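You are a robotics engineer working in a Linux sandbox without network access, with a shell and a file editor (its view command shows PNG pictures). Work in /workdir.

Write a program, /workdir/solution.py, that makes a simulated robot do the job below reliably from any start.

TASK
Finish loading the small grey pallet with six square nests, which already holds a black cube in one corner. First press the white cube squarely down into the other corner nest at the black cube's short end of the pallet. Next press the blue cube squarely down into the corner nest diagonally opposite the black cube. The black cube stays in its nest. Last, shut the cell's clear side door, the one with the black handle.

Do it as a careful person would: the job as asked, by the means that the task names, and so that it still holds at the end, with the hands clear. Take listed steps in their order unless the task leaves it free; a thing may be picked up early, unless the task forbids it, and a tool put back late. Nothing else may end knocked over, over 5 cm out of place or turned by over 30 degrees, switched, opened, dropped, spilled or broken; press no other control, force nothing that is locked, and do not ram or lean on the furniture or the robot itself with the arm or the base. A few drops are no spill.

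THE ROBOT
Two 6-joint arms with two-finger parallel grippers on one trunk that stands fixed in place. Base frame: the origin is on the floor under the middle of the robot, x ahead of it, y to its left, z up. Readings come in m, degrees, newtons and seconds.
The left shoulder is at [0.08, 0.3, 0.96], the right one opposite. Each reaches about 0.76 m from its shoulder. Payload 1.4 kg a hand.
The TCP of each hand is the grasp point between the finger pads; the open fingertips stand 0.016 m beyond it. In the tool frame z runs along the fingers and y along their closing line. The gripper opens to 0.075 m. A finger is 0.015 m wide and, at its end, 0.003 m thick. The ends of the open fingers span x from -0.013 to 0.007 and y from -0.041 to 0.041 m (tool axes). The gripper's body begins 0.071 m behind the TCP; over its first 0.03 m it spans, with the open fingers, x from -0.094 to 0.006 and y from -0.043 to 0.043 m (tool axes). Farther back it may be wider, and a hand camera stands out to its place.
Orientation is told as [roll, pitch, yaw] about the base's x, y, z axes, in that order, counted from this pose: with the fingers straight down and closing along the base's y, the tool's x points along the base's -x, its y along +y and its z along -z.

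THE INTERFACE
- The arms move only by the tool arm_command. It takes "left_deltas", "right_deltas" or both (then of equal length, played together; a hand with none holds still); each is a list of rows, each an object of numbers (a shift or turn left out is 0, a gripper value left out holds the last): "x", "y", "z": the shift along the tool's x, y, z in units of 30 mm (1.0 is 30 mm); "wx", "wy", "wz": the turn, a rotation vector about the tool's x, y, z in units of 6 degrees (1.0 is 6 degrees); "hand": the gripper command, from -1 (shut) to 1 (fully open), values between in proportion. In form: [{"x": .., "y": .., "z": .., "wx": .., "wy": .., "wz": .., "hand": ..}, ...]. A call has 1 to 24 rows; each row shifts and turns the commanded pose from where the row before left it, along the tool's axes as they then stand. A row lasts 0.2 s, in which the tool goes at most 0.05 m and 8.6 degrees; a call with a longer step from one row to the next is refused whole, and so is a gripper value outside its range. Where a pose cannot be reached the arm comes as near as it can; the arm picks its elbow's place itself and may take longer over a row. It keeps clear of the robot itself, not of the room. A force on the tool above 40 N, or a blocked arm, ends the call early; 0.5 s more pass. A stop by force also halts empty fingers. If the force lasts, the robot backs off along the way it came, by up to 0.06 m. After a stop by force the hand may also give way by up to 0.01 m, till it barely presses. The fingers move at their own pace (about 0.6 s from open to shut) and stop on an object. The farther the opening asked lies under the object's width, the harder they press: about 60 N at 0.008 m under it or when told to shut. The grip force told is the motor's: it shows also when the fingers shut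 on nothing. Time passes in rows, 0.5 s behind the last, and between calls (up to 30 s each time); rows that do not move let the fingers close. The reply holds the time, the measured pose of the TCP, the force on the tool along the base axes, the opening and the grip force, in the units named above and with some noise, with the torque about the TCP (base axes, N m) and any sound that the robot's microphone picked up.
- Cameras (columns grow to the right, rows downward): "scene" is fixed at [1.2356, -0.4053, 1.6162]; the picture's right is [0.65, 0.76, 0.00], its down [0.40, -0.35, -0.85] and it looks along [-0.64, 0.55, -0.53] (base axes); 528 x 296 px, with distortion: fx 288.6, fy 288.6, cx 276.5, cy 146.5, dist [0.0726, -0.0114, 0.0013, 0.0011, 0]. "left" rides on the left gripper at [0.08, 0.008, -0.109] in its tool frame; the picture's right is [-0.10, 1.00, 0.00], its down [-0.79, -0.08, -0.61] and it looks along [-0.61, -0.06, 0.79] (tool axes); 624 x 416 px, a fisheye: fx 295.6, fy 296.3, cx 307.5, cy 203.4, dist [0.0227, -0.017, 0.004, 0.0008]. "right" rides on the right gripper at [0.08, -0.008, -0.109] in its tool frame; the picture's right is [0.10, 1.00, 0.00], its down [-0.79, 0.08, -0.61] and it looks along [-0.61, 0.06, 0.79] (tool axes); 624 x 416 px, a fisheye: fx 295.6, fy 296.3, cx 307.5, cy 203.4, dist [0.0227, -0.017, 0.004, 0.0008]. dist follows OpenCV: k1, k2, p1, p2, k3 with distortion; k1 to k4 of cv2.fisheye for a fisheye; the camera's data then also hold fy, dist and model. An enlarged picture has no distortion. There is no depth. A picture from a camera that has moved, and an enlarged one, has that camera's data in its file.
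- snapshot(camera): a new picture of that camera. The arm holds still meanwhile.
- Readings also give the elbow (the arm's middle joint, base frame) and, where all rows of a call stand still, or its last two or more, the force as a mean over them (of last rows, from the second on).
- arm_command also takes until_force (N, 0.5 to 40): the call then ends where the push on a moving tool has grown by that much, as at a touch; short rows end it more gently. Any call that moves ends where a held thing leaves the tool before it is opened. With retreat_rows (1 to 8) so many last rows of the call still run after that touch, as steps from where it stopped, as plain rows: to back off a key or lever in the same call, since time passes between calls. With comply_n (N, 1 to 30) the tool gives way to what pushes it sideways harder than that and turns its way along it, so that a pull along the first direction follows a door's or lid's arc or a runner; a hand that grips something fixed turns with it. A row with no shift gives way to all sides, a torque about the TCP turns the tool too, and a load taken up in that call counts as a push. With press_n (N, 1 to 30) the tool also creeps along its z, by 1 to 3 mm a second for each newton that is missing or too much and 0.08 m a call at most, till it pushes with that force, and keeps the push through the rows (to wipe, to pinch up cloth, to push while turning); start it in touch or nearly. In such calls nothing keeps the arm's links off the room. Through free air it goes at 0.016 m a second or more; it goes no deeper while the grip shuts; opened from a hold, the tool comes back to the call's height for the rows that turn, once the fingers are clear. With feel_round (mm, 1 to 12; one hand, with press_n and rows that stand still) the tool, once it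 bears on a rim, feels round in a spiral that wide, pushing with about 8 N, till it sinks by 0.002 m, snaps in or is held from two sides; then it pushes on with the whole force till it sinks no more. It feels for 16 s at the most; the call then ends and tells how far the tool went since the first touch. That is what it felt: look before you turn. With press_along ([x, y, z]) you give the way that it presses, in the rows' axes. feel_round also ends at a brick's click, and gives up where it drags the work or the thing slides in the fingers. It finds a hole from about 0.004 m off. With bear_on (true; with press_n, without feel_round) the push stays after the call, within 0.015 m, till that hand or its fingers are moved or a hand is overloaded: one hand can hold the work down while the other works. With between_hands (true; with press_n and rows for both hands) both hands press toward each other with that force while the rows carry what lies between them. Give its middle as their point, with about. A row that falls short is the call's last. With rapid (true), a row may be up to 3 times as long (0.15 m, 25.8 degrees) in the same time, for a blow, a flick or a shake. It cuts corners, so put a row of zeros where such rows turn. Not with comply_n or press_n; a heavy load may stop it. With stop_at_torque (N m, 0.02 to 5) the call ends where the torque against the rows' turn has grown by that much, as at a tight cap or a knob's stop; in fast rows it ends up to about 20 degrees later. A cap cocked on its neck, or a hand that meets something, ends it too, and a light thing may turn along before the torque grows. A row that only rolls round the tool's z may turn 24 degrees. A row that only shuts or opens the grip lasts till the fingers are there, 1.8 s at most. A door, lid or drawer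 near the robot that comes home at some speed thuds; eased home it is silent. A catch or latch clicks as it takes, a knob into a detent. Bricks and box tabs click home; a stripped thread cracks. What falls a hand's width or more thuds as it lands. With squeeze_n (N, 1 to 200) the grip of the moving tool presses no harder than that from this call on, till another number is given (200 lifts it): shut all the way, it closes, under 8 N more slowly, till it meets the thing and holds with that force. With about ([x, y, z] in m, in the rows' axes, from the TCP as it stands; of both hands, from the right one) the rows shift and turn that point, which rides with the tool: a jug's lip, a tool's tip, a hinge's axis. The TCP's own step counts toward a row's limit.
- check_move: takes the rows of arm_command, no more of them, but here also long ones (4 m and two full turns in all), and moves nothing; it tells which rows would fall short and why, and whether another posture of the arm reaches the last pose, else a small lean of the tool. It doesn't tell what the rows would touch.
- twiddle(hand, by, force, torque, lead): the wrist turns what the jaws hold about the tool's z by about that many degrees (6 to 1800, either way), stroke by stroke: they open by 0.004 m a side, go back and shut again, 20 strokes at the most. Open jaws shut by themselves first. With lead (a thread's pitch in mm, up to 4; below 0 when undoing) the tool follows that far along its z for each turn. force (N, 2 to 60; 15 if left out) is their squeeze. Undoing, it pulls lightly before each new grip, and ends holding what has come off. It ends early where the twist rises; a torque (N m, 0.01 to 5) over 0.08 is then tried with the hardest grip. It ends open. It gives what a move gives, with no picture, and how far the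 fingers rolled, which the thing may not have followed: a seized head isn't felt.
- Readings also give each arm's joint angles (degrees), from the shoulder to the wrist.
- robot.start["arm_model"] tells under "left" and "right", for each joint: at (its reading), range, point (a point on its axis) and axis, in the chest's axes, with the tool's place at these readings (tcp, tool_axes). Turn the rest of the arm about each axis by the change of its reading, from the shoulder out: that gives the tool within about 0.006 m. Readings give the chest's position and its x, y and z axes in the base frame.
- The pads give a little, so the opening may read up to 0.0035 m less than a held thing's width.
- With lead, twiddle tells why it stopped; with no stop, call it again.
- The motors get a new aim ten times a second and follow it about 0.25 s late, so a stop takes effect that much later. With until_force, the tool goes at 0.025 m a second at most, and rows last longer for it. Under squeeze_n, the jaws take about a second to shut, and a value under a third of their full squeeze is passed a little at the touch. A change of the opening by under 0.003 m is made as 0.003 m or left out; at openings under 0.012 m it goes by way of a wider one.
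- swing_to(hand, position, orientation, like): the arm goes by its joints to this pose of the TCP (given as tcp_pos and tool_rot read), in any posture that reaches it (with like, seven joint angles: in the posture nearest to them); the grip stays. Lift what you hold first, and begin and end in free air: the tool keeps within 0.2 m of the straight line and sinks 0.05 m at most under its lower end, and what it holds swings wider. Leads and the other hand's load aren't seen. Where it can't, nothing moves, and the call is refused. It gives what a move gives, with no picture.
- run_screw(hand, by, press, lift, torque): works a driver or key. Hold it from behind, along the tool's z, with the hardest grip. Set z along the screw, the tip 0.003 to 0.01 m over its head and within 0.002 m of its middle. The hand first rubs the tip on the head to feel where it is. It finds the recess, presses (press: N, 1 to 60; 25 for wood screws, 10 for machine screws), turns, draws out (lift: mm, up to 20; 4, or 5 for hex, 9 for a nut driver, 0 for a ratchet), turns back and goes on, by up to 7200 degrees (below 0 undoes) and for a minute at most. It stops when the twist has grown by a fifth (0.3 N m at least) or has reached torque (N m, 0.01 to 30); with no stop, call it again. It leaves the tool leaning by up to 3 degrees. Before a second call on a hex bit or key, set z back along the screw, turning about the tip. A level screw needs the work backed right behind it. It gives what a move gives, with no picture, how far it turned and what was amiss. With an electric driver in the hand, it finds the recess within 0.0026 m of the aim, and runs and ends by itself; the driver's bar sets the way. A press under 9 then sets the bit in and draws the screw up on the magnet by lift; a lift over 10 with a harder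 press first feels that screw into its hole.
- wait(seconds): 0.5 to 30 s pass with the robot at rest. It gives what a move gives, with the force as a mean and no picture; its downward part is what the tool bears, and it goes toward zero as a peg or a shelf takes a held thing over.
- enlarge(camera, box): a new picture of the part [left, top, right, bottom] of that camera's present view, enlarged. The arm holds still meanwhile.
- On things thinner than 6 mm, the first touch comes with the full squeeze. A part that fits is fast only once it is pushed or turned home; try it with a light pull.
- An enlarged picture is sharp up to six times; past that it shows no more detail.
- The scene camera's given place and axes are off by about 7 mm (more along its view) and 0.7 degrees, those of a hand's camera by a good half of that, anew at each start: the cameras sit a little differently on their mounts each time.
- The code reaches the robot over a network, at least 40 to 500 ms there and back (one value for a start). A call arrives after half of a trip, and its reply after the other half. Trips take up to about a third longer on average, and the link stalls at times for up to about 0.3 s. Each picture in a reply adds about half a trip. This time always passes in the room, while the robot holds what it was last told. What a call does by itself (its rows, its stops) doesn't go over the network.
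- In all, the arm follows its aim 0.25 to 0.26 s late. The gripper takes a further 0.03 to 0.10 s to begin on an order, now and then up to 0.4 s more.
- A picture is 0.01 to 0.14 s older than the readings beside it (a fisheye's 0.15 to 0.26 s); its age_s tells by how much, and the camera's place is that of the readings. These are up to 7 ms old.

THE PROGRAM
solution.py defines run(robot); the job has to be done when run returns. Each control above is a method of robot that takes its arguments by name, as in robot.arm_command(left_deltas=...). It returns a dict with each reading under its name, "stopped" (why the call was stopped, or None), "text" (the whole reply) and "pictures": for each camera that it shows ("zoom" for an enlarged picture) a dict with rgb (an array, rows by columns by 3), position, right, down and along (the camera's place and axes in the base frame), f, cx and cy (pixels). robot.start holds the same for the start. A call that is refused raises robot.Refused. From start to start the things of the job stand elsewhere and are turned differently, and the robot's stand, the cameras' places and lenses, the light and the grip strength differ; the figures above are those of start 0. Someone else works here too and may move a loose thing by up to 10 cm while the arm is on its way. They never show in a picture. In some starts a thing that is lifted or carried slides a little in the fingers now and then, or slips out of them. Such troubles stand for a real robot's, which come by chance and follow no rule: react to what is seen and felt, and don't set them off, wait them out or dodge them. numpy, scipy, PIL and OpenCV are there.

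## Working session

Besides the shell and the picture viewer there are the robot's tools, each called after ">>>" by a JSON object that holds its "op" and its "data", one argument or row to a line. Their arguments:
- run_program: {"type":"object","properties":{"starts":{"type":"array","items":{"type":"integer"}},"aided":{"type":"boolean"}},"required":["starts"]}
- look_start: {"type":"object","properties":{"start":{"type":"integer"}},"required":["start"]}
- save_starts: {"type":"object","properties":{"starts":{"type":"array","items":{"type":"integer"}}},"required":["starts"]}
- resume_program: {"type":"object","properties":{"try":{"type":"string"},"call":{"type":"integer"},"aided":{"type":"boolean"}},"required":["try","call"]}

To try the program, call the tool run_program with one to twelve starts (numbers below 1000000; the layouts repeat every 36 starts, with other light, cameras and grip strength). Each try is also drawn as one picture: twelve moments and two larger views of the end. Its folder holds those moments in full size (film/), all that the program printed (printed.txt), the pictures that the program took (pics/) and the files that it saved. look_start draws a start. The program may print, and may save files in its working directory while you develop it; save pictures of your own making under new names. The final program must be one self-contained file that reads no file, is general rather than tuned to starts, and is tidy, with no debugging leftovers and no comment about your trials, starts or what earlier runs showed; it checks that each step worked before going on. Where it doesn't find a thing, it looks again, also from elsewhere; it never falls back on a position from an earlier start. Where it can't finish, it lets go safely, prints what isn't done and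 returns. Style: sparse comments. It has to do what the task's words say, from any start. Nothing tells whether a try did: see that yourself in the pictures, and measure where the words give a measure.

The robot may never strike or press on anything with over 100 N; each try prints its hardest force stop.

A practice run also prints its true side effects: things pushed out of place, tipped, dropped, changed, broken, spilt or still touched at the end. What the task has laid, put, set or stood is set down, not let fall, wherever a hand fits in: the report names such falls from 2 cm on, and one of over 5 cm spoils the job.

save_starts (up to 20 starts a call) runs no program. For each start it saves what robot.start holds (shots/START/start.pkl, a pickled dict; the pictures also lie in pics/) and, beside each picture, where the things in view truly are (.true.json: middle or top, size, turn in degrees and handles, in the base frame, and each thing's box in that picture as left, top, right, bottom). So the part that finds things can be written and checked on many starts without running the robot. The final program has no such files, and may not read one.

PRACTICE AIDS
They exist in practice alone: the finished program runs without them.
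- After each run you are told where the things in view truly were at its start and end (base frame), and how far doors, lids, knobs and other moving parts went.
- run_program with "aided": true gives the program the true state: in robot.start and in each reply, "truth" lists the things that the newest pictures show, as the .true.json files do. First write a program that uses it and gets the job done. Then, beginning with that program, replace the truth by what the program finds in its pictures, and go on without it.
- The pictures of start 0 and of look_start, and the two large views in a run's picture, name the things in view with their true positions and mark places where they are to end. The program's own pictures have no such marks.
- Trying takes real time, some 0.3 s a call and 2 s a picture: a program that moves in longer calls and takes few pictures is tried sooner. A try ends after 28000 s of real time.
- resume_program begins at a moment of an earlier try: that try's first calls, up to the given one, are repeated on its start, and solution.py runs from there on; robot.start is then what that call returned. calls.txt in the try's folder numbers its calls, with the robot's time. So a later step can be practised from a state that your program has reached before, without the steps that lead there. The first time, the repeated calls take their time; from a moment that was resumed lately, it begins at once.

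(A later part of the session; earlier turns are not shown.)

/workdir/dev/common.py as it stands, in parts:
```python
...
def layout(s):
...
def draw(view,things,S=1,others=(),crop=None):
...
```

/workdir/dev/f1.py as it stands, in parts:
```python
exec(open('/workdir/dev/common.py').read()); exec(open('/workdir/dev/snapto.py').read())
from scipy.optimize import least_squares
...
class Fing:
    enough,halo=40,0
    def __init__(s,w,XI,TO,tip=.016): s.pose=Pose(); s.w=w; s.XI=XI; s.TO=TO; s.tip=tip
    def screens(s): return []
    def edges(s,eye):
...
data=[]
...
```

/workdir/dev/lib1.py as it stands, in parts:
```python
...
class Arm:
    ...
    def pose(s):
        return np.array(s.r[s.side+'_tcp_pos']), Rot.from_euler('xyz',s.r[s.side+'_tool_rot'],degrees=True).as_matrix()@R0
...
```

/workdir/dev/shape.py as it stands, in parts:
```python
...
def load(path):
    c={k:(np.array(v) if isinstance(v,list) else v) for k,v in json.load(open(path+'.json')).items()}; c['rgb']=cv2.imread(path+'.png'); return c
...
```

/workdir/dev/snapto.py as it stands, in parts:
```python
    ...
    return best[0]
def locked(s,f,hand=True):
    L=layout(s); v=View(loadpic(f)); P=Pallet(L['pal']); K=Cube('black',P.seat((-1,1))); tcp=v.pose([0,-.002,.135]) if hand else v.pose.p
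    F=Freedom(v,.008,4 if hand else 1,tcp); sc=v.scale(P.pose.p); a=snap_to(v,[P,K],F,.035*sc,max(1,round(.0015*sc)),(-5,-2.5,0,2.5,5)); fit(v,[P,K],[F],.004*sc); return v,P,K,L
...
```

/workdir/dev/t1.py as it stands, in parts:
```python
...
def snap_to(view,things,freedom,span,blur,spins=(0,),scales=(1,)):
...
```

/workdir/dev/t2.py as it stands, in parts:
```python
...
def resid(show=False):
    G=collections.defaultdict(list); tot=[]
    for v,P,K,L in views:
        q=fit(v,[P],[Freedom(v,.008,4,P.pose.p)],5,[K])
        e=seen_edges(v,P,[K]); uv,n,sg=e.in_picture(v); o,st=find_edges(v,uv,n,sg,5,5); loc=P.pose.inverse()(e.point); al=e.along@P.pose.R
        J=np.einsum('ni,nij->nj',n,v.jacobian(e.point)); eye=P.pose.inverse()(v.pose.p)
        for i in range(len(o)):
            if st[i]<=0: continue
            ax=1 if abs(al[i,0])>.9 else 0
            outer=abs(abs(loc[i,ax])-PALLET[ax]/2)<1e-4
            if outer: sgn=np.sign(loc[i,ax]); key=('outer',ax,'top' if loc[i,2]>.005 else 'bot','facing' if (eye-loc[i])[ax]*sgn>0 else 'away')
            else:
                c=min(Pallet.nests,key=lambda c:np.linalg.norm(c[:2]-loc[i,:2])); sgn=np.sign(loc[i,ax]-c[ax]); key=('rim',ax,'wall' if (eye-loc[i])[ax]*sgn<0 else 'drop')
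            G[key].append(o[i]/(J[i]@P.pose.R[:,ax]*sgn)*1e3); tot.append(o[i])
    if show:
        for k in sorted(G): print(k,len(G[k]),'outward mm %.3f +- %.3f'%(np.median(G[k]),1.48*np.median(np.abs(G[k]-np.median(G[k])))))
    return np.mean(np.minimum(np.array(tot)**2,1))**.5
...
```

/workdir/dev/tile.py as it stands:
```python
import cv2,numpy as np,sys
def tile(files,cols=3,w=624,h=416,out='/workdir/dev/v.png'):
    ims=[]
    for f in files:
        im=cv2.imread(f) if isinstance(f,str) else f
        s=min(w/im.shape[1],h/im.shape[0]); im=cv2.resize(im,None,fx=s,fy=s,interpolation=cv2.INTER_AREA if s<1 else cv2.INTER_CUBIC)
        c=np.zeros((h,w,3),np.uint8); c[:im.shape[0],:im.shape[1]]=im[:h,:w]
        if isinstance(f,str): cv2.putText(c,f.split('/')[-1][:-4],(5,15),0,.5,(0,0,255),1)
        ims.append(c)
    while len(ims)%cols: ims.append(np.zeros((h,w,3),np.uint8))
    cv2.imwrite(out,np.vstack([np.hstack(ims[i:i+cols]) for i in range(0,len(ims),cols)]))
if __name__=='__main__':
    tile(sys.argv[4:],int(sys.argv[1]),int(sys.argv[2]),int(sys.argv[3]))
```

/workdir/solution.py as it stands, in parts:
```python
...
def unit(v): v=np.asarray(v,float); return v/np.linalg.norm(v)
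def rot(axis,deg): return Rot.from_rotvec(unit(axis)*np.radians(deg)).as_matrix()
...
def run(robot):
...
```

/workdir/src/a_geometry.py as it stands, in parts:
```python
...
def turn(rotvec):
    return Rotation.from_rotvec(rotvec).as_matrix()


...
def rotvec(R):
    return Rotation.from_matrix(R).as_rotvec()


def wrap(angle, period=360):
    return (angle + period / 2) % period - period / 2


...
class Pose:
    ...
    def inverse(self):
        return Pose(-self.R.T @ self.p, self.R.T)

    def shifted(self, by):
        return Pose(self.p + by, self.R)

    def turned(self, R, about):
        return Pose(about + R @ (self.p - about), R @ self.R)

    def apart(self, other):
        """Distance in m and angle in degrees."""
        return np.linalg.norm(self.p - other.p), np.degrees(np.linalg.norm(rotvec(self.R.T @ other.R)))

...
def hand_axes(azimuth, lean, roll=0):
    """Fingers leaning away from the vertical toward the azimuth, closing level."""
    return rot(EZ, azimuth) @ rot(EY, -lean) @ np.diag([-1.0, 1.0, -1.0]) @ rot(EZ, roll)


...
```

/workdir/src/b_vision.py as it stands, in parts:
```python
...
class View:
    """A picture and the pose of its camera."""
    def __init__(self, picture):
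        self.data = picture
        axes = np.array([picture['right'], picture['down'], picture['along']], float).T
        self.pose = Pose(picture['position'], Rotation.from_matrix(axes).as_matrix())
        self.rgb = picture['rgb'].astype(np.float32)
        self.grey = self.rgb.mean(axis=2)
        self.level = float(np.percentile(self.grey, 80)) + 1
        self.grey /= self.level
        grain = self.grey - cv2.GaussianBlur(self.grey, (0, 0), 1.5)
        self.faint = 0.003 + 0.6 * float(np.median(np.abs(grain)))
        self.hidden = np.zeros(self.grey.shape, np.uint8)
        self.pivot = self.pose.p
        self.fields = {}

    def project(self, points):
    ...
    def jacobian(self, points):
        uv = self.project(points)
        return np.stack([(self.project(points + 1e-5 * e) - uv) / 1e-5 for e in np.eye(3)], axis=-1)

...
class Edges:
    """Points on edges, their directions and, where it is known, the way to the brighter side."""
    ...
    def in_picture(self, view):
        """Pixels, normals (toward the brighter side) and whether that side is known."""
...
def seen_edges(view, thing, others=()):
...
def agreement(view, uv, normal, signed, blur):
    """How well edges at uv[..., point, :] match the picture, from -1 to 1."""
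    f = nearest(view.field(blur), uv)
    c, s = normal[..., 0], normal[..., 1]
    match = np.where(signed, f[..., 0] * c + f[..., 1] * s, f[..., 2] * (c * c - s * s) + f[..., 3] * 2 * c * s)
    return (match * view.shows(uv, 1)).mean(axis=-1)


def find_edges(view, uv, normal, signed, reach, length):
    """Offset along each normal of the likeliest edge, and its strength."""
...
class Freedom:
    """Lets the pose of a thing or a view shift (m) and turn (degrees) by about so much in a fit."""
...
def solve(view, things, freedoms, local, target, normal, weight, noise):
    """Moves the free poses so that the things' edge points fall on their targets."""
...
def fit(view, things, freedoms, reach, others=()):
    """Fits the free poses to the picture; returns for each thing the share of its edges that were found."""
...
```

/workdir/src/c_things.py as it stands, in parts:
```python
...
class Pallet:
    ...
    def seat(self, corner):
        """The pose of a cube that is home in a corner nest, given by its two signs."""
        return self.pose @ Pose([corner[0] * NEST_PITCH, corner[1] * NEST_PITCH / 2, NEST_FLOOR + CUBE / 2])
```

View /workdir/dev/v.png

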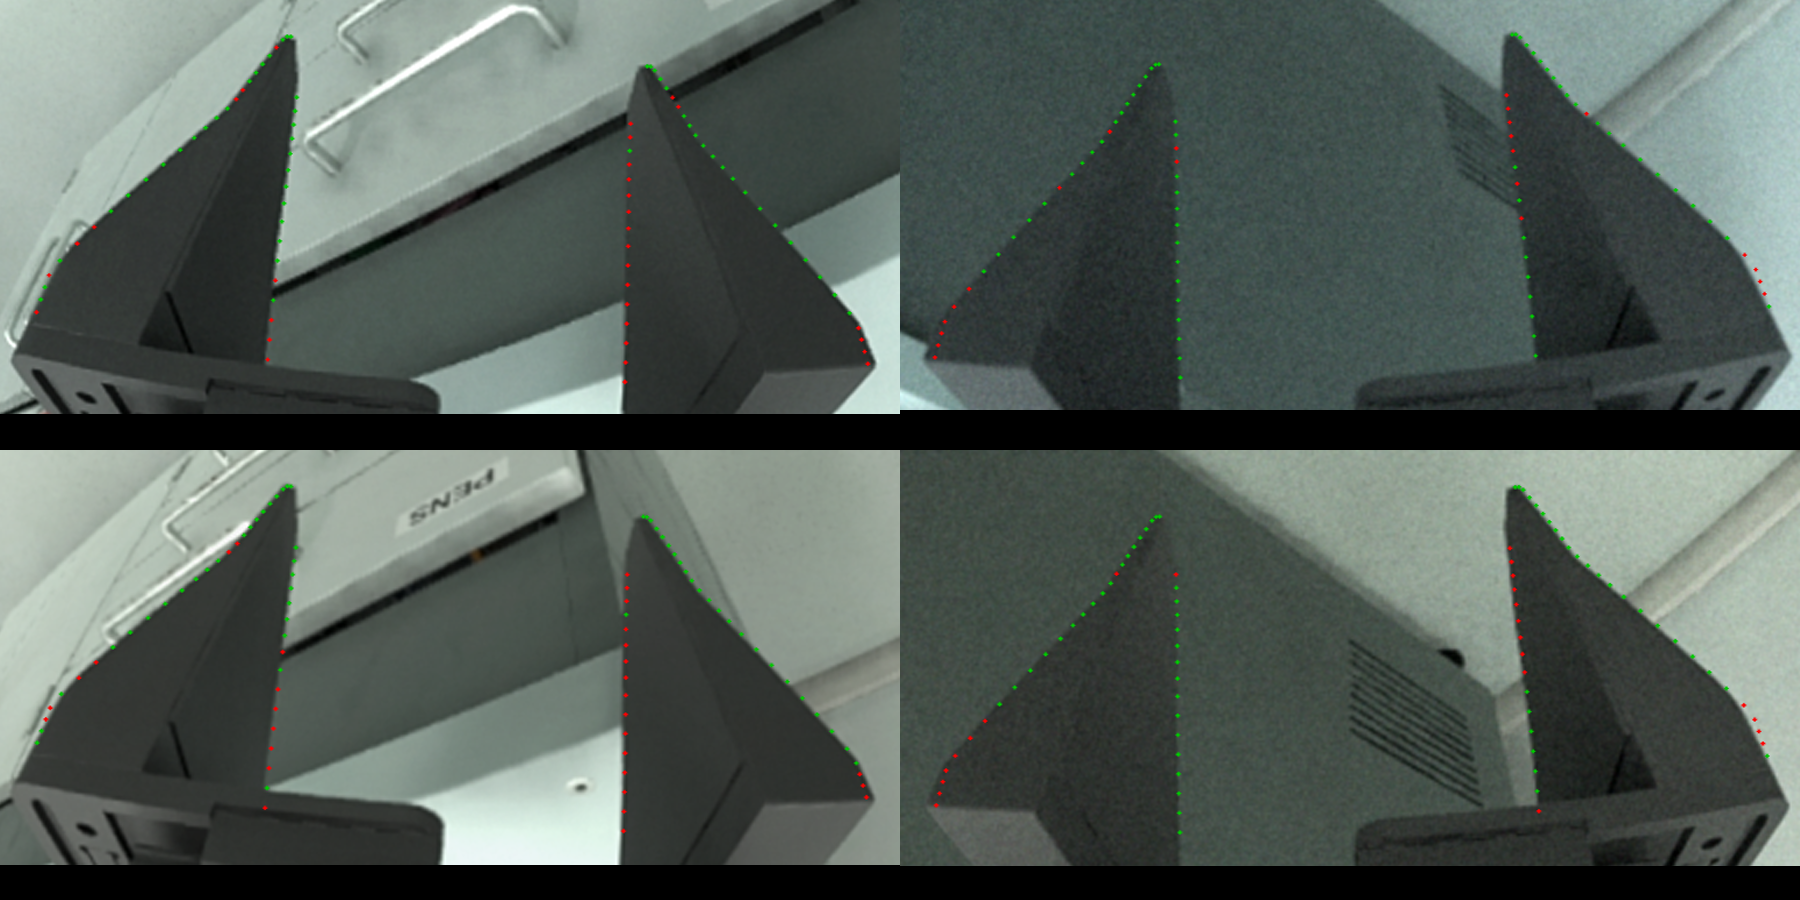

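```bash
cd /workdir; cat > dev/f2.py <<'E'
src=open('/workdir/dev/f1.py').read()
exec(src[:src.index('tip=.016\nfor')])
ZI=np.array([.014,.006,-.008,-.022,-.034]); XI=np.array([-.008,-.0145,-.0247,-.0334,-.0416])
ZO=np.array([.014,.002,-.010,-.016,-.022,-.038,-.052]); TO=np.array([.0024,.0046,.0066,.0085,.0112,.018,.0236]); tip=.0148
sig=np.r_[[.004]*3,[np.radians(.4)]*3]
def cam(p0,x): return p0.turned(turn(x[3:]*sig[3:]),p0.p).shifted(x[:3]*sig[:3])
X=[]
for d in data:
    s,h,v,p0,w=d; f=Fing(.075,XI,TO,tip); F=Freedom(v,.004,.4); snap_to(v,[f],F,36,2,(-2,0,2),(.92,.96,1,1.04,1.08)); fit(v,[f],[F],7); X.append(F.x.copy())
X=np.array(X); g=np.r_[XI,TO,tip]
E=lambda g:Fing(.075,g[:5],g[5:12],g[12]).edges(None)
for it in range(8):
    e=E(g); dP=[(E(g+1e-5*np.eye(13)[k]).point-e.point)/1e-5 for k in range(13)]
    N=len(data); H=np.zeros((13+6*N,)*2); b=np.zeros(13+6*N); rs=[];sh=[]
    for i,d in enumerate(data):
        v=d[2]; v.pose=cam(d[3],X[i]); uv,n,sg=e.in_picture(v); off,st=find_edges(v,uv,n,sg,3,2)
        pull=np.einsum('ni,nij->nj',n,v.jacobian(e.point))
        A=np.c_[np.stack([(pull*q).sum(1) for q in dP],1),-pull*sig[:3],-np.cross(e.point-v.pose.p,pull)*sig[3:]]
        w=(st>0)/(1+(off/.6)**2)**2/.3**2; idx=np.r_[0:13,13+6*i:19+6*i]
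        H[np.ix_(idx,idx)]+=A.T@(A*w[:,None]); b[idx]+=A.T@(w*off); rs.append(np.where(st>0,off,np.nan)); sh.append(((st>0)&(abs(off)<.8)).mean())
    H[13:,13:]+=np.eye(6*N); b[13:]-=X.ravel(); H[:13,:13]+=np.eye(13)*1e4
    dx=np.linalg.solve(H,b); g=g+dx[:13]; X=X+dx[13:].reshape(-1,6)
    print(it,np.nanmedian(np.abs(rs)).round(3),np.percentile(sh,[0,10,50]).round(2),(g*1e3).round(2))
O=X*sig; print('mean',O[:,:3].mean(0)*1e3,np.degrees(O[:,3:].mean(0)),'sd',O[:,:3].std(0)*1e3,np.degrees(O[:,3:].std(0)),'max',abs(O[:,:3]).max(0)*1e3)
print('R',O[::2,:3].mean(0)*1e3,'L',O[1::2,:3].mean(0)*1e3)
print(np.nanmedian(rs,0).round(2)); print([(d[0],d[1],round(s,2)) for d,s in zip(data,sh) if s<.75])
tile([draw(d[2],[Fing(.075,g[:5],g[5:12],g[12])],2,crop=15) for d in data[4:6]],2,900,450)
E
python3 dev/f2.py
```

```text
0 0.173 [0.52 0.88 0.93] [ -8.55 -15.63 -25.42 -34.22 -42.54   2.17   4.32   6.32   8.39  10.99  17.65  23.38  14.71]
1 0.12 [0.71 0.89 0.95] [ -9.06 -16.29 -25.82 -34.68 -43.06   2.14   4.27   6.29   8.45  11.02  17.64  23.42  14.91]
2 0.112 [0.87 0.9  0.94] [ -9.42 -16.67 -26.06 -34.98 -43.37   2.17   4.29   6.33   8.56  11.11  17.73  23.51  15.18]
3 0.108 [0.88 0.9  0.95] [ -9.67 -16.91 -26.24 -35.17 -43.57   2.22   4.32   6.38   8.67  11.21  17.83  23.61  15.42]
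4 0.106 [0.88 0.9  0.95] [ -9.83 -17.09 -26.37 -35.31 -43.72   2.25   4.35   6.42   8.75  11.27  17.9   23.68  15.6 ]
5 0.105 [0.88 0.9  0.95] [ -9.93 -17.2  -26.45 -35.39 -43.81   2.27   4.36   6.45   8.8   11.32  17.95  23.73  15.71]
6 0.104 [0.88 0.9  0.95] [ -9.99 -17.27 -26.51 -35.45 -43.87   2.28   4.37   6.46   8.83  11.34  17.98  23.77  15.79]
7 0.103 [0.89 0.9  0.95] [-10.03 -17.31 -26.55 -35.48 -43.89   2.29   4.38   6.47   8.85  11.36  17.99  23.79  15.83]
mean [-1.2539  0.0927  2.321 ] [-0.1651  0.1877 -0.0231] sd [3.3912 2.4562 3.8089] [0.2514 0.2554 0.2443] max [8.6959 7.0977 9.3202]
R [-1.6104  0.1357  2.4743] L [-0.8975  0.0497  2.1676]
[ 0.13  0.14  0.09  0.06  0.15  0.05  0.13  0.07  0.04  0.08  0.01 -0.04 -0.06 -0.1  -0.03 -0.06  0.05  0.04  0.07  0.05  0.06  0.04  0.02  0.07  0.05 -0.04 -0.03  0.02  0.04  0.03  0.01 -0.01  0.01
 -0.01 -0.03 -0.02 -0.   -0.02 -0.34 -1.21  0.12 -0.12  0.06  0.01  0.01 -0.02  0.08  0.08  0.01 -0.06 -0.08 -0.13 -0.06 -0.04 -0.08 -0.18 -0.1   0.01 -0.06 -0.06 -0.03 -0.03 -0.06 -0.05 -0.01  0.02
  0.02 -0.1  -0.06  0.01  0.02 -0.02 -0.02 -0.01 -0.02 -0.01 -0.    0.01  0.03  0.04 -0.19 -1.19  0.1  -0.16]
[]
```

View /workdir/dev/v.png

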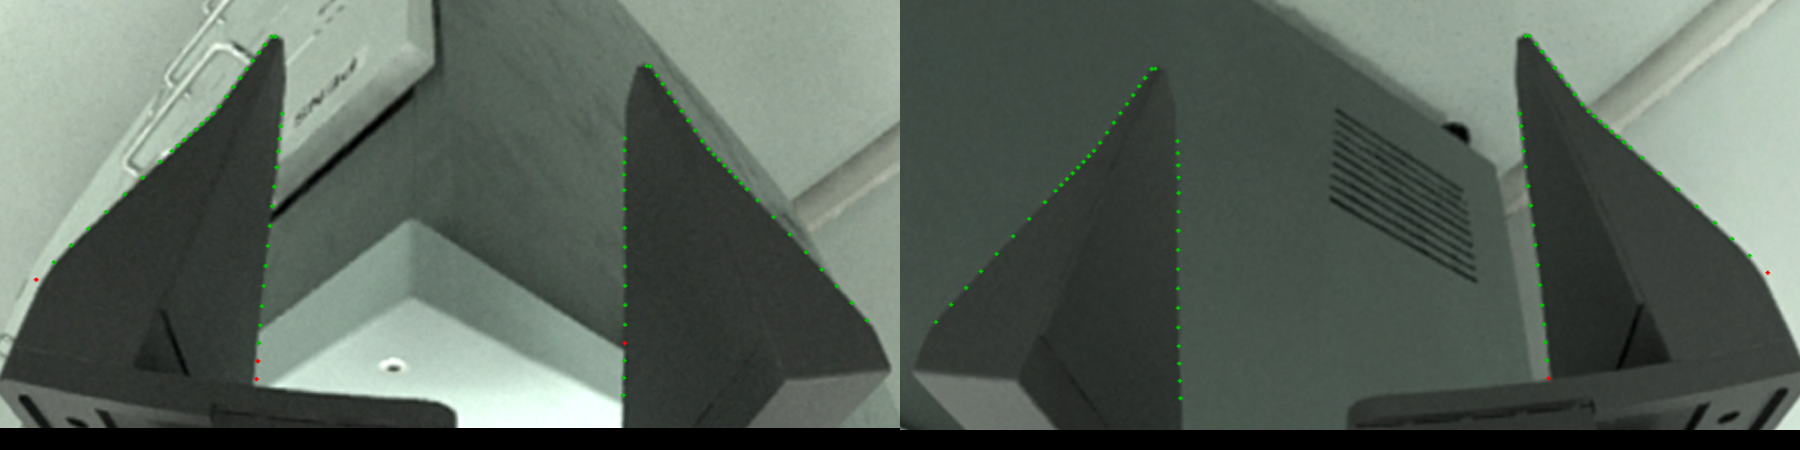

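```bash
cd /workdir; for r in 005 007; do echo == $r; grep -v zoom runs/${r}_start0/printed.txt | cut -c1-260 | sed -E 's/ +/ /g' | head -42; done
```

```text
== 005
a 1.7 [0.4009, -0.3002, 0.9945] [-0.1, -19.2, 0.1] F [2.8, 0.1, -0.3] q [0.0, 6.9, 0.0, 93.7, 60.2, 90.1, -0.1] w 0.0749 0.1 None
b 4.0 [0.5555, -0.2154, 1.032] [-0.1, -26.4, 10.1] F [-3.5, -0.2, -0.2] q [9.7, 52.7, 0.0, 15.5, 85.4, 90.0, -0.3] w 0.0749 0.0 None
c 6.0 [0.6087, -0.1574, 0.9868] [0.1, -33.8, 23.4] F [-0.5, -0.4, 1.6] q [13.6, 59.9, 0.0, 15.9, 70.8, 84.5, -8.2] w 0.0749 0.1 None
d 8.5 [0.7196, -0.1605, 0.9921] [-0.4, -65.5, 13.1] F [0.9, 0.9, 2.6] q [11.8, 49.8, 0.0, 53.6, 11.1, 89.2, -0.6] w 0.0749 0.1 None
e 10.2 [0.7192, -0.1637, 0.943] [-0.4, -64.6, 12.9] F [1.5, 0.7, 2.1] q [11.5, 51.3, 0.0, 61.5, 2.7, 89.1, -0.6] w 0.0749 0.0 None
down 11.2 [0.7192, -0.1643, 0.9404] [-0.4, -64.6, 12.8] F [0.7, 1.2, 0.4] q [11.4, 51.3, 0.0, 62.0, 2.1, 89.1, -0.6] w 0.0749 0.0 None
down 12.1 [0.72, -0.1642, 0.9366] [-0.4, -64.6, 12.8] F [1.4, 0.5, 2.5] q [11.4, 51.7, 0.0, 62.1, 1.6, 89.1, -0.6] w 0.0749 0.1 None
down 13.0 [0.7202, -0.1647, 0.9317] [-0.4, -64.6, 12.8] F [2.2, 1.1, 2.7] q [11.4, 52.0, 0.0, 62.7, 0.7, 89.1, -0.6] w 0.0749 0.0 None
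down 13.9 [0.7206, -0.165, 0.9289] [-0.4, -64.6, 12.7] F [0.3, -0.2, 1.6] q [11.4, 52.3, 0.0, 62.9, 0.2, 89.1, -0.6] w 0.0749 0.0 None
down 14.8 [0.7196, -0.1649, 0.9228] [-0.4, -64.4, 12.7] F [0.6, 0.9, 3.1] q [11.4, 52.5, 0.0, 63.8, -0.7, 89.1, -0.6] w 0.0749 0.0 None
down 15.7 [0.7202, -0.1647, 0.9206] [-0.4, -64.7, 12.7] F [1.9, -0.1, 3.0] q [11.4, 52.6, 0.0, 64.3, -1.5, 89.2, -0.6] w 0.0749 0.0 None
down 16.6 [0.7196, -0.1656, 0.9172] [-0.4, -64.6, 12.7] F [-7.5, -1.2, 3.1] q [11.3, 52.7, 0.0, 64.9, -2.1, 89.1, -0.6] w 0.0749 0.0 None
down 17.6 [0.7196, -0.1654, 0.9177] [-0.4, -64.7, 12.7] F [5.6, 1.7, 5.5] q [11.4, 52.6, 0.0, 65.0, -2.3, 89.1, -0.6] w 0.0749 0.1 None
down 18.5 [0.7196, -0.1653, 0.9173] [-0.4, -64.7, 12.7] F [-0.5, 0.4, 5.3] q [11.4, 52.7, 0.0, 64.9, -2.3, 89.1, -0.6] w 0.0749 0.0 None
down 19.4 [0.7196, -0.1655, 0.917] [-0.4, -64.7, 12.7] F [1.2, 0.1, 8.2] q [11.3, 52.7, 0.0, 65.0, -2.3, 89.1, -0.6] w 0.0749 0.1 None
down 20.3 [0.7196, -0.1654, 0.917] [-0.4, -64.7, 12.7] F [1.9, 0.4, 10.1] q [11.4, 52.7, 0.0, 65.0, -2.4, 89.1, -0.6] w 0.0749 0.3 None
down 21.2 [0.7195, -0.1655, 0.9175] [-0.4, -64.9, 12.7] F [2.7, 0.4, 10.9] q [11.4, 52.5, 0.0, 65.4, -2.8, 89.2, -0.6] w 0.0749 0.0 None
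up 23.5 [0.7197, -0.1653, 0.935] [-0.3, -63.0, 12.7] F [5.0, 1.2, -2.2] q [11.4, 52.6, 0.0, 59.7, 4.8, 89.2, -0.6] w 0.0749 0.1 None
f 27.0 [0.4509, -0.1533, 1.1084] [0.3, -61.2, 19.7] F [4.9, 3.4, 3.3] q [20.8, -8.9, 0.0, 103.1, 24.6, 90.7, 0.6] w 0.0749 0.1 None
left 32.6 [0.3777, 0.1009, 1.1507] [0.2, -55.1, -74.9] F [-5.4, 0.5, -5.7] q [17.7, 2.8, 0.0, 73.5, 65.7, 46.6, -41.4] w 0.0749 0.0 None
== 007
a 1.7 [0.4014, -0.3, 0.9949] [-0.2, -19.5, 0.2] F [5.1, -0.6, 1.8] q [ 0.09 6.72 93.87 59.91 -0.16 -0.1 ] off [-0.09 -0.7 -0.3 0.5 0.16 0.1 ] w 0.0749 0.1 
b 4.0 [0.5183, -0.2229, 1.0418] [-0.3, -30.3, 19.6] F [-9.9, -1.4, -6.9] q [ 8.57 27.72 58.01 64.39 5.24 -9.54] off [ 0.22 0.95 -1.12 0.54 0.34 -0.19] w 0.0749 0.0 
c 6.8 [0.6585, -0.1495, 0.9952] [-0.4, -52.1, 44.9] F [-14.8, -1.5, -4.5] q [ 8.45 53.95 34.15 45.78 27.59 -24.32] off [-0.18 0.89 -0.58 0.08 0.52 -0.35] w 0.0749 0.1 
d 8.2 [0.67, -0.14, 0.9404] [-0.4, -50.9, 45.4] F [-5.5, -0.6, -1.4] q [ 9.36 57.44 39.56 37.96 26.8 -24.56] off [ 0.2 1.07 -0.19 0.01 -0.43 -0.02] w 0.0749 0.0 
```

```bash
cd /workdir; python3 - <<'E'
import re
p='src/c_things.py'; s=open(p).read()
s+='''

class Fingers:
    """The outline that the fingers show to the hand's camera."""
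    enough, halo = 50, 0
    inner = np.array([(-0.0100, 0.014), (-0.0173, 0.006), (-0.0266, -0.008), (-0.0439, -0.034)])
    outer = np.array([(0.0023, 0.014), (0.0067, -0.0115), (0.0114, -0.022), (0.0217, -0.047)])
    face, tip = 0.0065, 0.0158

    def __init__(self, pose, width):
        self.pose, self.width = pose, width

    def screens(self):
        return []

    def edges(self, eye):
        out, half = Edges(), self.width / 2
        for side in (1, -1):
            inner = [(x, side * half, z) for x, z in self.inner]
            outer = [(self.face, side * (half + t), z) for t, z in self.outer]
            for line, bright in ((inner, -side * EY), (outer, side * EY)):
                for a, b in zip(line, line[1:]):
                    out.line(a, b, int(np.linalg.norm(np.subtract(a, b)) / 0.003), bright)
            out.line([self.face, side * (half + 0.0007), self.tip], [self.face, side * (half + 0.0023), self.tip], 2, EZ)
        return out

    def mask(self, view):
        """Marks the fingers and the gripper's body as hidden."""
        sections = [(0.0165, -0.0090, 0.0030), (0.006, -0.0178, 0.0042), (-0.0115, -0.0295, 0.0072),
                    (-0.025, -0.0385, 0.0130), (-0.040, -0.0490, 0.0195), (-0.054, -0.0700, 0.0255),
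                    (-0.066, -0.0950, 0.0255)]
        parts = [[(x, side * (self.width / 2 + y), z) for z, back, t in pair for x in (back, 0.007) for y in (0, t)]
                 for pair in zip(sections, sections[1:]) for side in (1, -1)]
        parts += [list(itertools.product((-0.094, 0.007), (y, y + 0.02), (-0.060, -0.105)))
                  for y in np.arange(-0.05, 0.04, 0.02)]
        for part in parts:
            uv = np.clip(view.project(self.pose(np.array(part))), -9000, 9000)
            cv2.fillConvexPoly(view.hidden, cv2.convexHull(np.round(uv).astype(np.int32)), 1)
        grow = 2 * int(1.5 + 0.0004 * view.scale(self.pose.p)) + 1
        view.hidden = cv2.dilate(view.hidden, np.ones((grow, grow), np.uint8))
'''
open(p,'w').write(s)
p='src/b_vision.py'; s=open(p).read()
s=s.replace("        self.pivot = self.pose.p\n","")
s+='''

def snap_to(view, things, freedom, span, blur, spins=(0,), scales=(1,), others=()):
    """Slides the things' outline over the picture and moves the free pose to the best match."""
    edges = [seen_edges(view, t, list(things) + list(others)) for t in things]
    if sum(len(e.point) for e in edges) < 12:
        return 0.0
    uv, normal, signed = (np.concatenate(a) for a in zip(*(e.in_picture(view) for e in edges)))
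    steps = np.arange(-(span // blur), span // blur + 1) * blur
    shifts = np.stack(np.meshgrid(steps, steps), axis=-1).reshape(-1, 1, 2)
    middle, some, best = uv.mean(axis=0), slice(None, None, 1 + len(uv) // 120), (-2, uv, normal)
    for spin, scale in itertools.product(spins, scales):
        R = rot(EZ, spin)[:2, :2]
        outline, turned = middle + scale * (uv - middle) @ R.T, normal @ R.T
        score = agreement(view, outline[some] + shifts, turned[some], signed[some], blur)
        if score.max() > best[0]:
            best = score.max(), outline + shifts[score.argmax()], turned
    local = [t.pose.inverse()(e.point) for t, e in zip(things, edges)]
    for noise in (200, 4):
        solve(view, things, [freedom], local, best[1], best[2], np.full(len(uv), noise ** 2 / 16), noise)
    return best[0]
'''
open(p,'w').write(s)
s=open('dev/snapto.py').read(); s=s[s.index('def locked'):]; open('dev/snapto.py','w').write(s)
E
cat > src/d_arm.py <<'E'


# ---------------------------------------------------------------- the arms

class Trouble(Exception):
    """A step did not work."""


class Arm:
    """One arm. Poses are true ones; the motors' readings differ from them by twist and offset."""
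    UPPER, FORE, WRIST, BEND = 0.264, 0.2522, 0.074, 13.76
    TCP = np.array([0.0441, 0, 0.1663])
    LOW, HIGH = np.array([[-100, -80, 21, -84, -80, -112], [100, 110, 165, 84, 80, 112]])
    SAG, PLAY = np.array([[0, 0.15, -0.5, 0.28, 0, 0], [0.2, 0.85, 0.35, 0.25, 0.43, 0.2]])

    def __init__(self, robot, side):
        self.robot, self.side, self.reading = robot, side, robot.start
        self.base = np.array([0.06, 0.3 if side == 'left' else -0.3, 0.96])
        self.twist, self.offset = np.eye(3), np.zeros(3)
        self.aim = self.read
        self.leads = np.array([self.SAG - self.PLAY, self.SAG + self.PLAY])
        self.mount = self.read.inverse() @ View(robot.start['pictures'][side]).pose
        self.eye = self.mount

    @property
    def read(self):
        R = Rotation.from_euler('xyz', self.reading[self.side + '_tool_rot'], degrees=True).as_matrix()
        return Pose(self.reading[self.side + '_tcp_pos'], R @ hand_axes(0, 0))

    @property
    def pose(self):
        return Pose(self.read.p + self.offset, self.read.R @ self.twist)

    @property
    def width(self):
        return self.reading[self.side + '_gripper_width']

    @property
    def force(self):
        return np.array(self.reading[self.side + '_wrist_force'])

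    def learn(self, true):
        self.offset, self.twist = true.p - self.read.p, self.read.R.T @ true.R

    def angles(self, read):
        """Joint angles for a pose as the motors read it; nan where the arm is too short."""
        wrist = read.p - read.R @ self.TCP - self.base
        out = unit(wrist * [1, 1, 0])
        side, z = np.array([-out[1], out[0], 0]), read.R[:, 2]
        ahead = unit(z - side * (z @ side))
        a, b = (wrist - self.WRIST * ahead) @ out - 0.02, wrist[2] - self.WRIST * ahead[2]
        c = (a * a + b * b - self.UPPER ** 2 - self.FORE ** 2) / (2 * self.UPPER * self.FORE)
        elbow = np.arccos(c) if abs(c) < 1 else np.nan
        shoulder = np.arctan2(a, b) - np.arctan2(self.FORE * np.sin(elbow), self.UPPER + self.FORE * np.cos(elbow))
        elbow += np.radians(self.BEND)
        x = ahead[2] * out - (ahead @ out) * EZ
        return wrap(np.degrees([np.arctan2(out[1], out[0]), shoulder, elbow,
                                np.arctan2(ahead @ out, ahead[2]) - shoulder - elbow,
                                np.arcsin(z @ side), np.arctan2(-x @ read.R[:, 1], x @ read.R[:, 0])]))

    def joints(self, pose):
        """Joint angles for a true pose, or None if it is out of reach."""
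        q = self.angles(Pose(pose.p - self.offset, pose.R @ self.twist.T))
        return q if np.all((q > self.LOW) & (q < self.HIGH)) else None

    def links(self, q):
        """Shoulder, elbow and the two wrist joints."""
        pitch = np.radians([90, q[1], q[1] + q[2] - self.BEND, q[1] + q[2] + q[3]])
        ways = np.stack([np.sin(pitch), np.zeros(4), np.cos(pitch)], axis=1) @ rot(EZ, q[0]).T
        return self.base + np.cumsum(ways * np.array([0.02, self.UPPER, self.FORE, self.WRIST])[:, None], axis=0)

    def tool(self, q):
        R = rot(EZ, q[0]) @ rot(EY, q[1] + q[2] + q[3]) @ rot(EX, -q[4]) @ rot(EZ, q[5])
        return Pose(self.links(q)[3] + R @ self.TCP, R)

    def send(self, aims, opening=None, **options):
        rows = []
        for aim in aims:
            step = self.aim.inverse() @ aim
            values = np.concatenate([step.p / 0.03, np.degrees(rotvec(step.R)) / 6])
            rows.append(dict(zip(('x', 'y', 'z', 'wx', 'wy', 'wz'), map(float, values))))
            self.aim = aim
        if opening is not None:
            rows[0]['hand'] = float(np.clip(2 * opening / OPEN - 1, -1, 1))
        for i in range(0, len(rows), 24):
            self.reading = self.robot.arm_command(**{self.side + '_deltas': rows[i:i + 24]}, **options)
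            LOG.append((self.side, self.angles(self.aim), self.angles(self.read), self.reading, options))  #dev
            if self.reading['stopped']:
                self.aim = self.read
                return False
        return True

    def sweep(self, q, pace):
        """Aims from the present one to these joint angles, at most pace metres apart."""
        start = self.angles(self.aim)
        distance, angle = self.aim.apart(self.tool(q))
        count = int(max(distance / pace, max(angle, *np.abs(q - start) / 2) / min(5, 250 * pace))) + 1
        return [self.tool(start + (q - start) * (i + 1) / count) for i in range(count)]

    def drive(self, q, pace=0.025, opening=None, **options):
        """Goes to joint angles, aiming past them by what the joints' friction swallows."""
        now = self.angles(self.read)
        step, lead = q - now, self.angles(self.aim) - now
        wanted = np.where(step > 0, self.leads[1], self.leads[0])
        lead += np.clip(np.abs(step) / (0.25 * self.PLAY), 0, 1) * (wanted - lead)
        goal = q + lead
        goal[2] = max(goal[2], self.BEND + 3)
        if not self.send(self.sweep(goal, pace), opening, **options):
            return False
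        moved, lead = self.angles(self.read) - now, goal - self.angles(self.read)
        for row, sign in ((0, -1), (1, 1)):
            telling = (sign * moved > 0.3 * self.PLAY) & (np.abs(lead - self.SAG) < 2 * self.PLAY + 0.5)
            self.leads[row] += 0.4 * telling * (lead - self.leads[row])
        return True

    def go(self, pose, pace=0.025, opening=None, **options):
        q = self.joints(pose)
        if q is None:
            raise Trouble('a pose is out of reach')
        return self.drive(q, pace, opening, **options)

    def grip(self, opening, **options):
        self.send([self.aim], opening, **options)

    def placed_view(self, picture, pose):
        view = View(picture)
        view.pose = pose
        Fingers(pose @ self.eye.inverse(), self.width).mask(view)
        return view

    def snapshot(self):
        picture = self.robot.snapshot(camera=self.side)['pictures'][self.side]
        return self.placed_view(picture, self.pose @ self.eye)

    def close_up(self, view, point, radius):
        picture = enlarge(self.robot, self.side, view, point, radius)
        return self.placed_view(picture, view.pose)

    def calibrate(self, picture):
        """Finds where the camera truly sits on the hand, from the fingers' outline."""
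        view, fingers = View(picture), Fingers(Pose(), self.width)
        view.pose = self.mount
        freedom = Freedom(view, 0.004, 0.35)
        snap_to(view, [fingers], freedom, 36, 2, (-2, 0, 2), np.arange(0.88, 1.13, 0.04))
        good = fit(view, [fingers], [freedom], 7)[0] > 0.7
        if good:
            self.eye = view.pose
        return good


def enlarge(robot, camera, view, point, radius):
    size = np.array(view.grey.shape[::-1])
    half = np.clip(radius * view.scale(point), size[0] / 12, size[1] / 2 - 1)
    middle = np.clip(view.project(point), half, size - 1 - half)
    box = [int(a) for a in (*(middle - half), *(middle + half))]
    return robot.enlarge(camera=camera, box=box)['pictures']['zoom']
E
cat > dev/build.py <<'E'
import sys,glob,re
final='final' in sys.argv
extra=[a for a in sys.argv[1:] if a.endswith('.py')]
files=sorted(glob.glob('/workdir/src/[a-w]_*.py' if extra else '/workdir/src/*.py'))
s=''.join(open(f).read() for f in files)
if final: s=''.join(l for l in s.splitlines(True) if not l.rstrip().endswith('#dev'))
else: s+='\n\n'+open('/workdir/dev/hooks.py').read()+''.join('\n\n'+open(f).read() for f in extra)+'\n\nrun=logged(run)\n'
open('/workdir/solution.py','w').write(s); compile(s,'solution.py','exec'); print(len(s.splitlines()),'lines')
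E
cat > dev/hooks.py <<'E'
import pickle,traceback,time
np.set_printoptions(precision=4,suppress=True,linewidth=200)
LOG=[]; NOTES=[]; STATE={}
def note(*a):
    NOTES.append(' '.join(str(np.round(x,4)) if isinstance(x,(float,np.floating)) else str(x) for x in a))
def mm(v): return np.round(np.asarray(v)*1e3,1)
def deg(R): return np.round(np.degrees(rotvec(R)),1)
class Proxy:
    def __init__(s,r): s._r=r; s.start=r.start; s.Refused=r.Refused; s.n=0; s.truth=r.start.get('truth')
    def __getattr__(s,k):
        f=getattr(s._r,k)
        def g(**kw):
            s.n+=1; r=f(**kw); STATE['n']=s.n
            if r.get('truth'): s.truth=r['truth']
            if k in('snapshot','enlarge'): note('  [%d]'%s.n,k,kw['camera'])
            if r.get('stopped') or 'sound' in r.get('text','').lower() or 'heard' in r.get('text','').lower(): note('  [%d] !!'%s.n,r.get('stopped'),[l for l in r['text'].split('\n') if not any(w in l for w in ('tcp_pos','tool_rot','_wrist','gripper_w','finger_f','joint ang','elbow','chest','time_s'))])
            return r
        return g
def logged(run):
    def inner(robot):
        try: run(Proxy(robot))
        except Exception: note(traceback.format_exc()); print(traceback.format_exc()[-600:])
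        open('notes.txt','w').write('\n'.join(NOTES)+'\n')
        pickle.dump([(s,a,q,{k:v for k,v in r.items() if k not in('pictures','truth')},o) for s,a,q,r,o in LOG],open('log.pkl','wb'))
    return inner
E
cat > dev/t5.py <<'E'
exec(open('/workdir/dev/common.py').read())
class R: pass
r=R(); r.start=pickle.load(open('shots/3/start.pkl','rb'))
for h in ('right','left'):
    A=Arm(r,h); print(A.angles(A.read),r.start[h+'_joint angles'],A.tool(A.angles(A.read)).apart(A.read))
    T=Pose([.6,-.1*(1 if h=='right' else -1),.95],hand_axes(30,40,10)); print(A.joints(T),A.tool(A.joints(T)).apart(T))
    t=time.time(); print(A.calibrate(r.start['pictures'][h]),A.eye.p-A.mount.p,time.time()-t)
v=A.placed_view(r.start['pictures']['left'],A.eye); tile([draw(v,[])],1,624,416)
E
python3 dev/t5.py; grep -n -i -E "sound|click" runs/00*/printed.txt | head -3; cat runs/008_start0/calls.txt | head -5 | cut -c1-200
```

```text
[ 0.2345 26.7325 93.4497 60.2159 -0.4018 -0.2655] [0.2, 26.7, 0.0, 93.5, 60.2, 90.4, -0.3] (np.float64(1.0003469266712079e-12), np.float64(1.4722917400726555e-12))
[18.0617 44.8744 55.3804 40.361   7.641   0.7999] (np.float64(1.0777667623789115e-12), np.float64(5.7720491028584604e-11))
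True [-0.0028 -0.0034  0.0053] 0.1616058349609375
[ 0.3304 26.7461 93.1881 59.6658 -0.0023  0.3304] [-0.3, 26.7, 0.0, 93.2, 59.7, 90.0, -0.3] (np.float64(1.0051668538417754e-12), np.float64(1.0247282590775829e-12))
1 0.1 s enlarge
2 2.1 s arm_command
3 4.7 s arm_command
4 4.9 s snapshot
5 5.2 s enlargeTraceback (most recent call last):
  File "/workdir/dev/t5.py", line 6, in <module>
    T=Pose([.6,-.1*(1 if h=='right' else -1),.95],hand_axes(30,40,10)); print(A.joints(T),A.tool(A.joints(T)).apart(T))
                                                                                          ~~~~~~^^^^^^^^^^^^^
  File "/workdir/src/d_arm.py", line 73, in tool
    R = rot(EZ, q[0]) @ rot(EY, q[1] + q[2] + q[3]) @ rot(EX, -q[4]) @ rot(EZ, q[5])
                ~^^^
TypeError: 'NoneType' object is not subscriptable
```

View /workdir/dev/v.png

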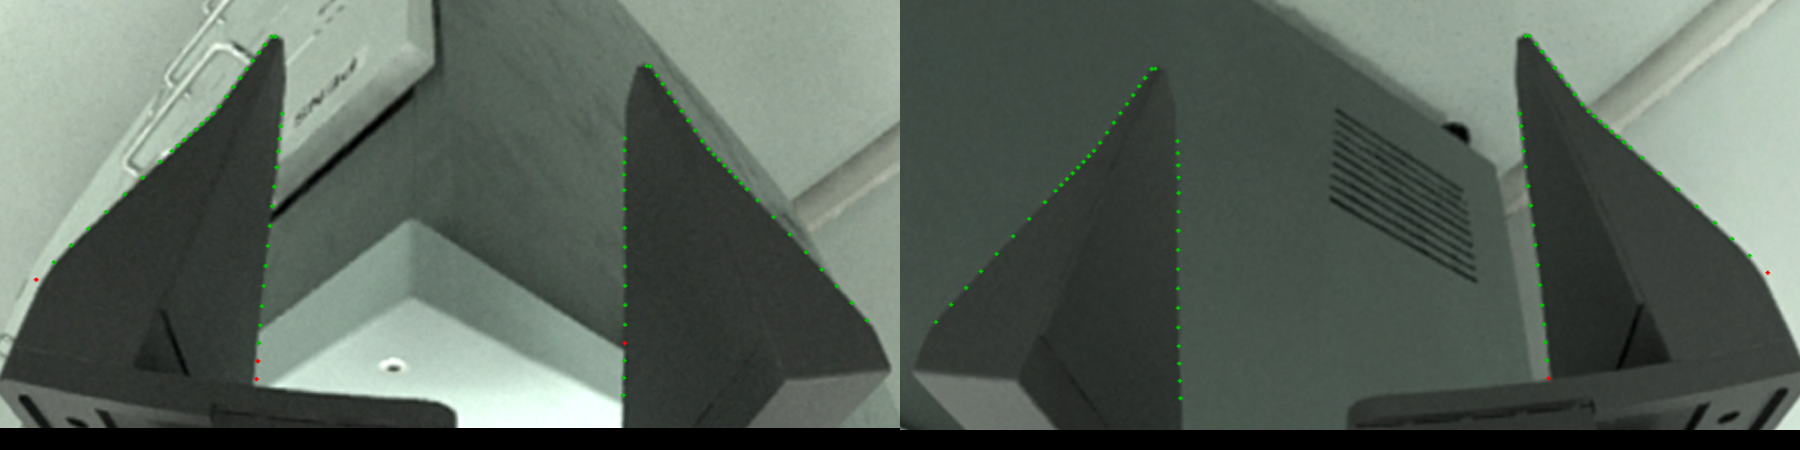

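```bash
cd /workdir; cat > dev/t6.py <<'E'
exec(open('/workdir/dev/common.py').read())
for s in range(36):
    L=layout(s); I=L['cell'].inverse(); b=np.array([.06,-.3]); n2=Pallet(L['pal']).seat((1,-1)).p
    f=lambda P:'%4d %4d %4d'%(*(I(P.p)[:2]*1e3),wrap((I@P).yaw,90))
    print('%2d W'%s,f(L['white']),'P',f(L['pal'])[:9],'B',f(L['blue']),'rB %d rN2 %d'%(np.linalg.norm(L['blue'].p[:2]-b)*1e3,np.linalg.norm(n2[:2]-b)*1e3),end=' | ' if s%2==0 else '\n')
E
python3 dev/t6.py
```

```text
 0 W   26 -791   -3 P  175 -830 B  285 -905   27 rB 628 rN2 635 |  1 W   25 -814   37 P  149 -871 B  260 -907   -3 rB 677 rN2 636
 2 W   33 -852  -32 P  147 -871 B  330 -921   35 rB 667 rN2 567 |  3 W   24 -850   33 P  175 -852 B  351 -915   28 rB 663 rN2 616
 4 W   55 -859  -21 P  174 -844 B  329 -930  -39 rB 637 rN2 622 |  5 W   14 -845   24 P  137 -871 B  259 -914   40 rB 637 rN2 607
 6 W   14 -889   17 P  140 -871 B  343 -930  -23 rB 647 rN2 582 |  7 W   21 -839  -13 P  175 -879 B  354 -895   35 rB 680 rN2 593
 8 W   57 -765   17 P  157 -871 B  350 -927  -32 rB 691 rN2 634 |  9 W   58 -808   43 P  174 -835 B  346 -923   12 rB 690 rN2 658
10 W   62 -790   -1 P  142 -871 B  357 -919   11 rB 664 rN2 582 | 11 W    9 -810   39 P  174 -843 B  337 -907   10 rB 660 rN2 623
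12 W   33 -827    9 P  175 -840 B  350 -901  -20 rB 672 rN2 626 | 13 W   34 -871   -1 P  142 -871 B  337 -916  -37 rB 653 rN2 582
14 W   33 -854  -25 P  134 -872 B  308 -914    3 rB 675 rN2 623 | 15 W   31 -880  -41 P  136 -871 B  281 -920   20 rB 614 rN2 580
16 W   14 -791   37 P  136 -871 B  295 -907  -35 rB 663 rN2 634 | 17 W   19 -845  -18 P  174 -835 B  302 -903   -5 rB 653 rN2 611
18 W   27 -874   -5 P  175 -841 B  310 -912   39 rB 638 rN2 625 | 19 W   11 -806  -18 P  156 -871 B  254 -902   11 rB 682 rN2 658
20 W   41 -827  -10 P  140 -871 B  321 -913  -30 rB 644 rN2 582 | 21 W   11 -862  -40 P  147 -871 B  278 -893  -20 rB 633 rN2 585
22 W    9 -829    7 P  174 -828 B  357 -898   27 rB 687 rN2 659 | 23 W   27 -857    7 P  140 -871 B  337 -911   -9 rB 664 rN2 605
24 W   21 -832  -32 P  175 -848 B  296 -886   33 rB 663 rN2 640 | 25 W   29 -865   -3 P  175 -842 B  326 -931  -39 rB 705 rN2 693
26 W   38 -792   17 P  175 -831 B  275 -895  -42 rB 696 rN2 684 | 27 W   28 -825  -42 P  174 -828 B  316 -921  -18 rB 670 rN2 663
28 W   41 -762  -37 P  136 -871 B  247 -900   15 rB 609 rN2 580 | 29 W   20 -826   15 P  137 -871 B  304 -905    9 rB 673 rN2 607
30 W   19 -805  -35 P  175 -832 B  267 -897   22 rB 627 rN2 613 | 31 W   61 -825    2 P  175 -841 B  332 -906   -5 rB 666 rN2 647
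32 W   28 -899  -34 P  174 -871 B  333 -931   -7 rB 639 rN2 599 | 33 W    9 -827  -35 P  175 -832 B  341 -888   23 rB 676 rN2 633
34 W   52 -780  -14 P  136 -871 B  343 -895  -32 rB 681 rN2 603 | 35 W   24 -803  -42 P  143 -871 B  277 -914  -26 rB 616 rN2 583
```

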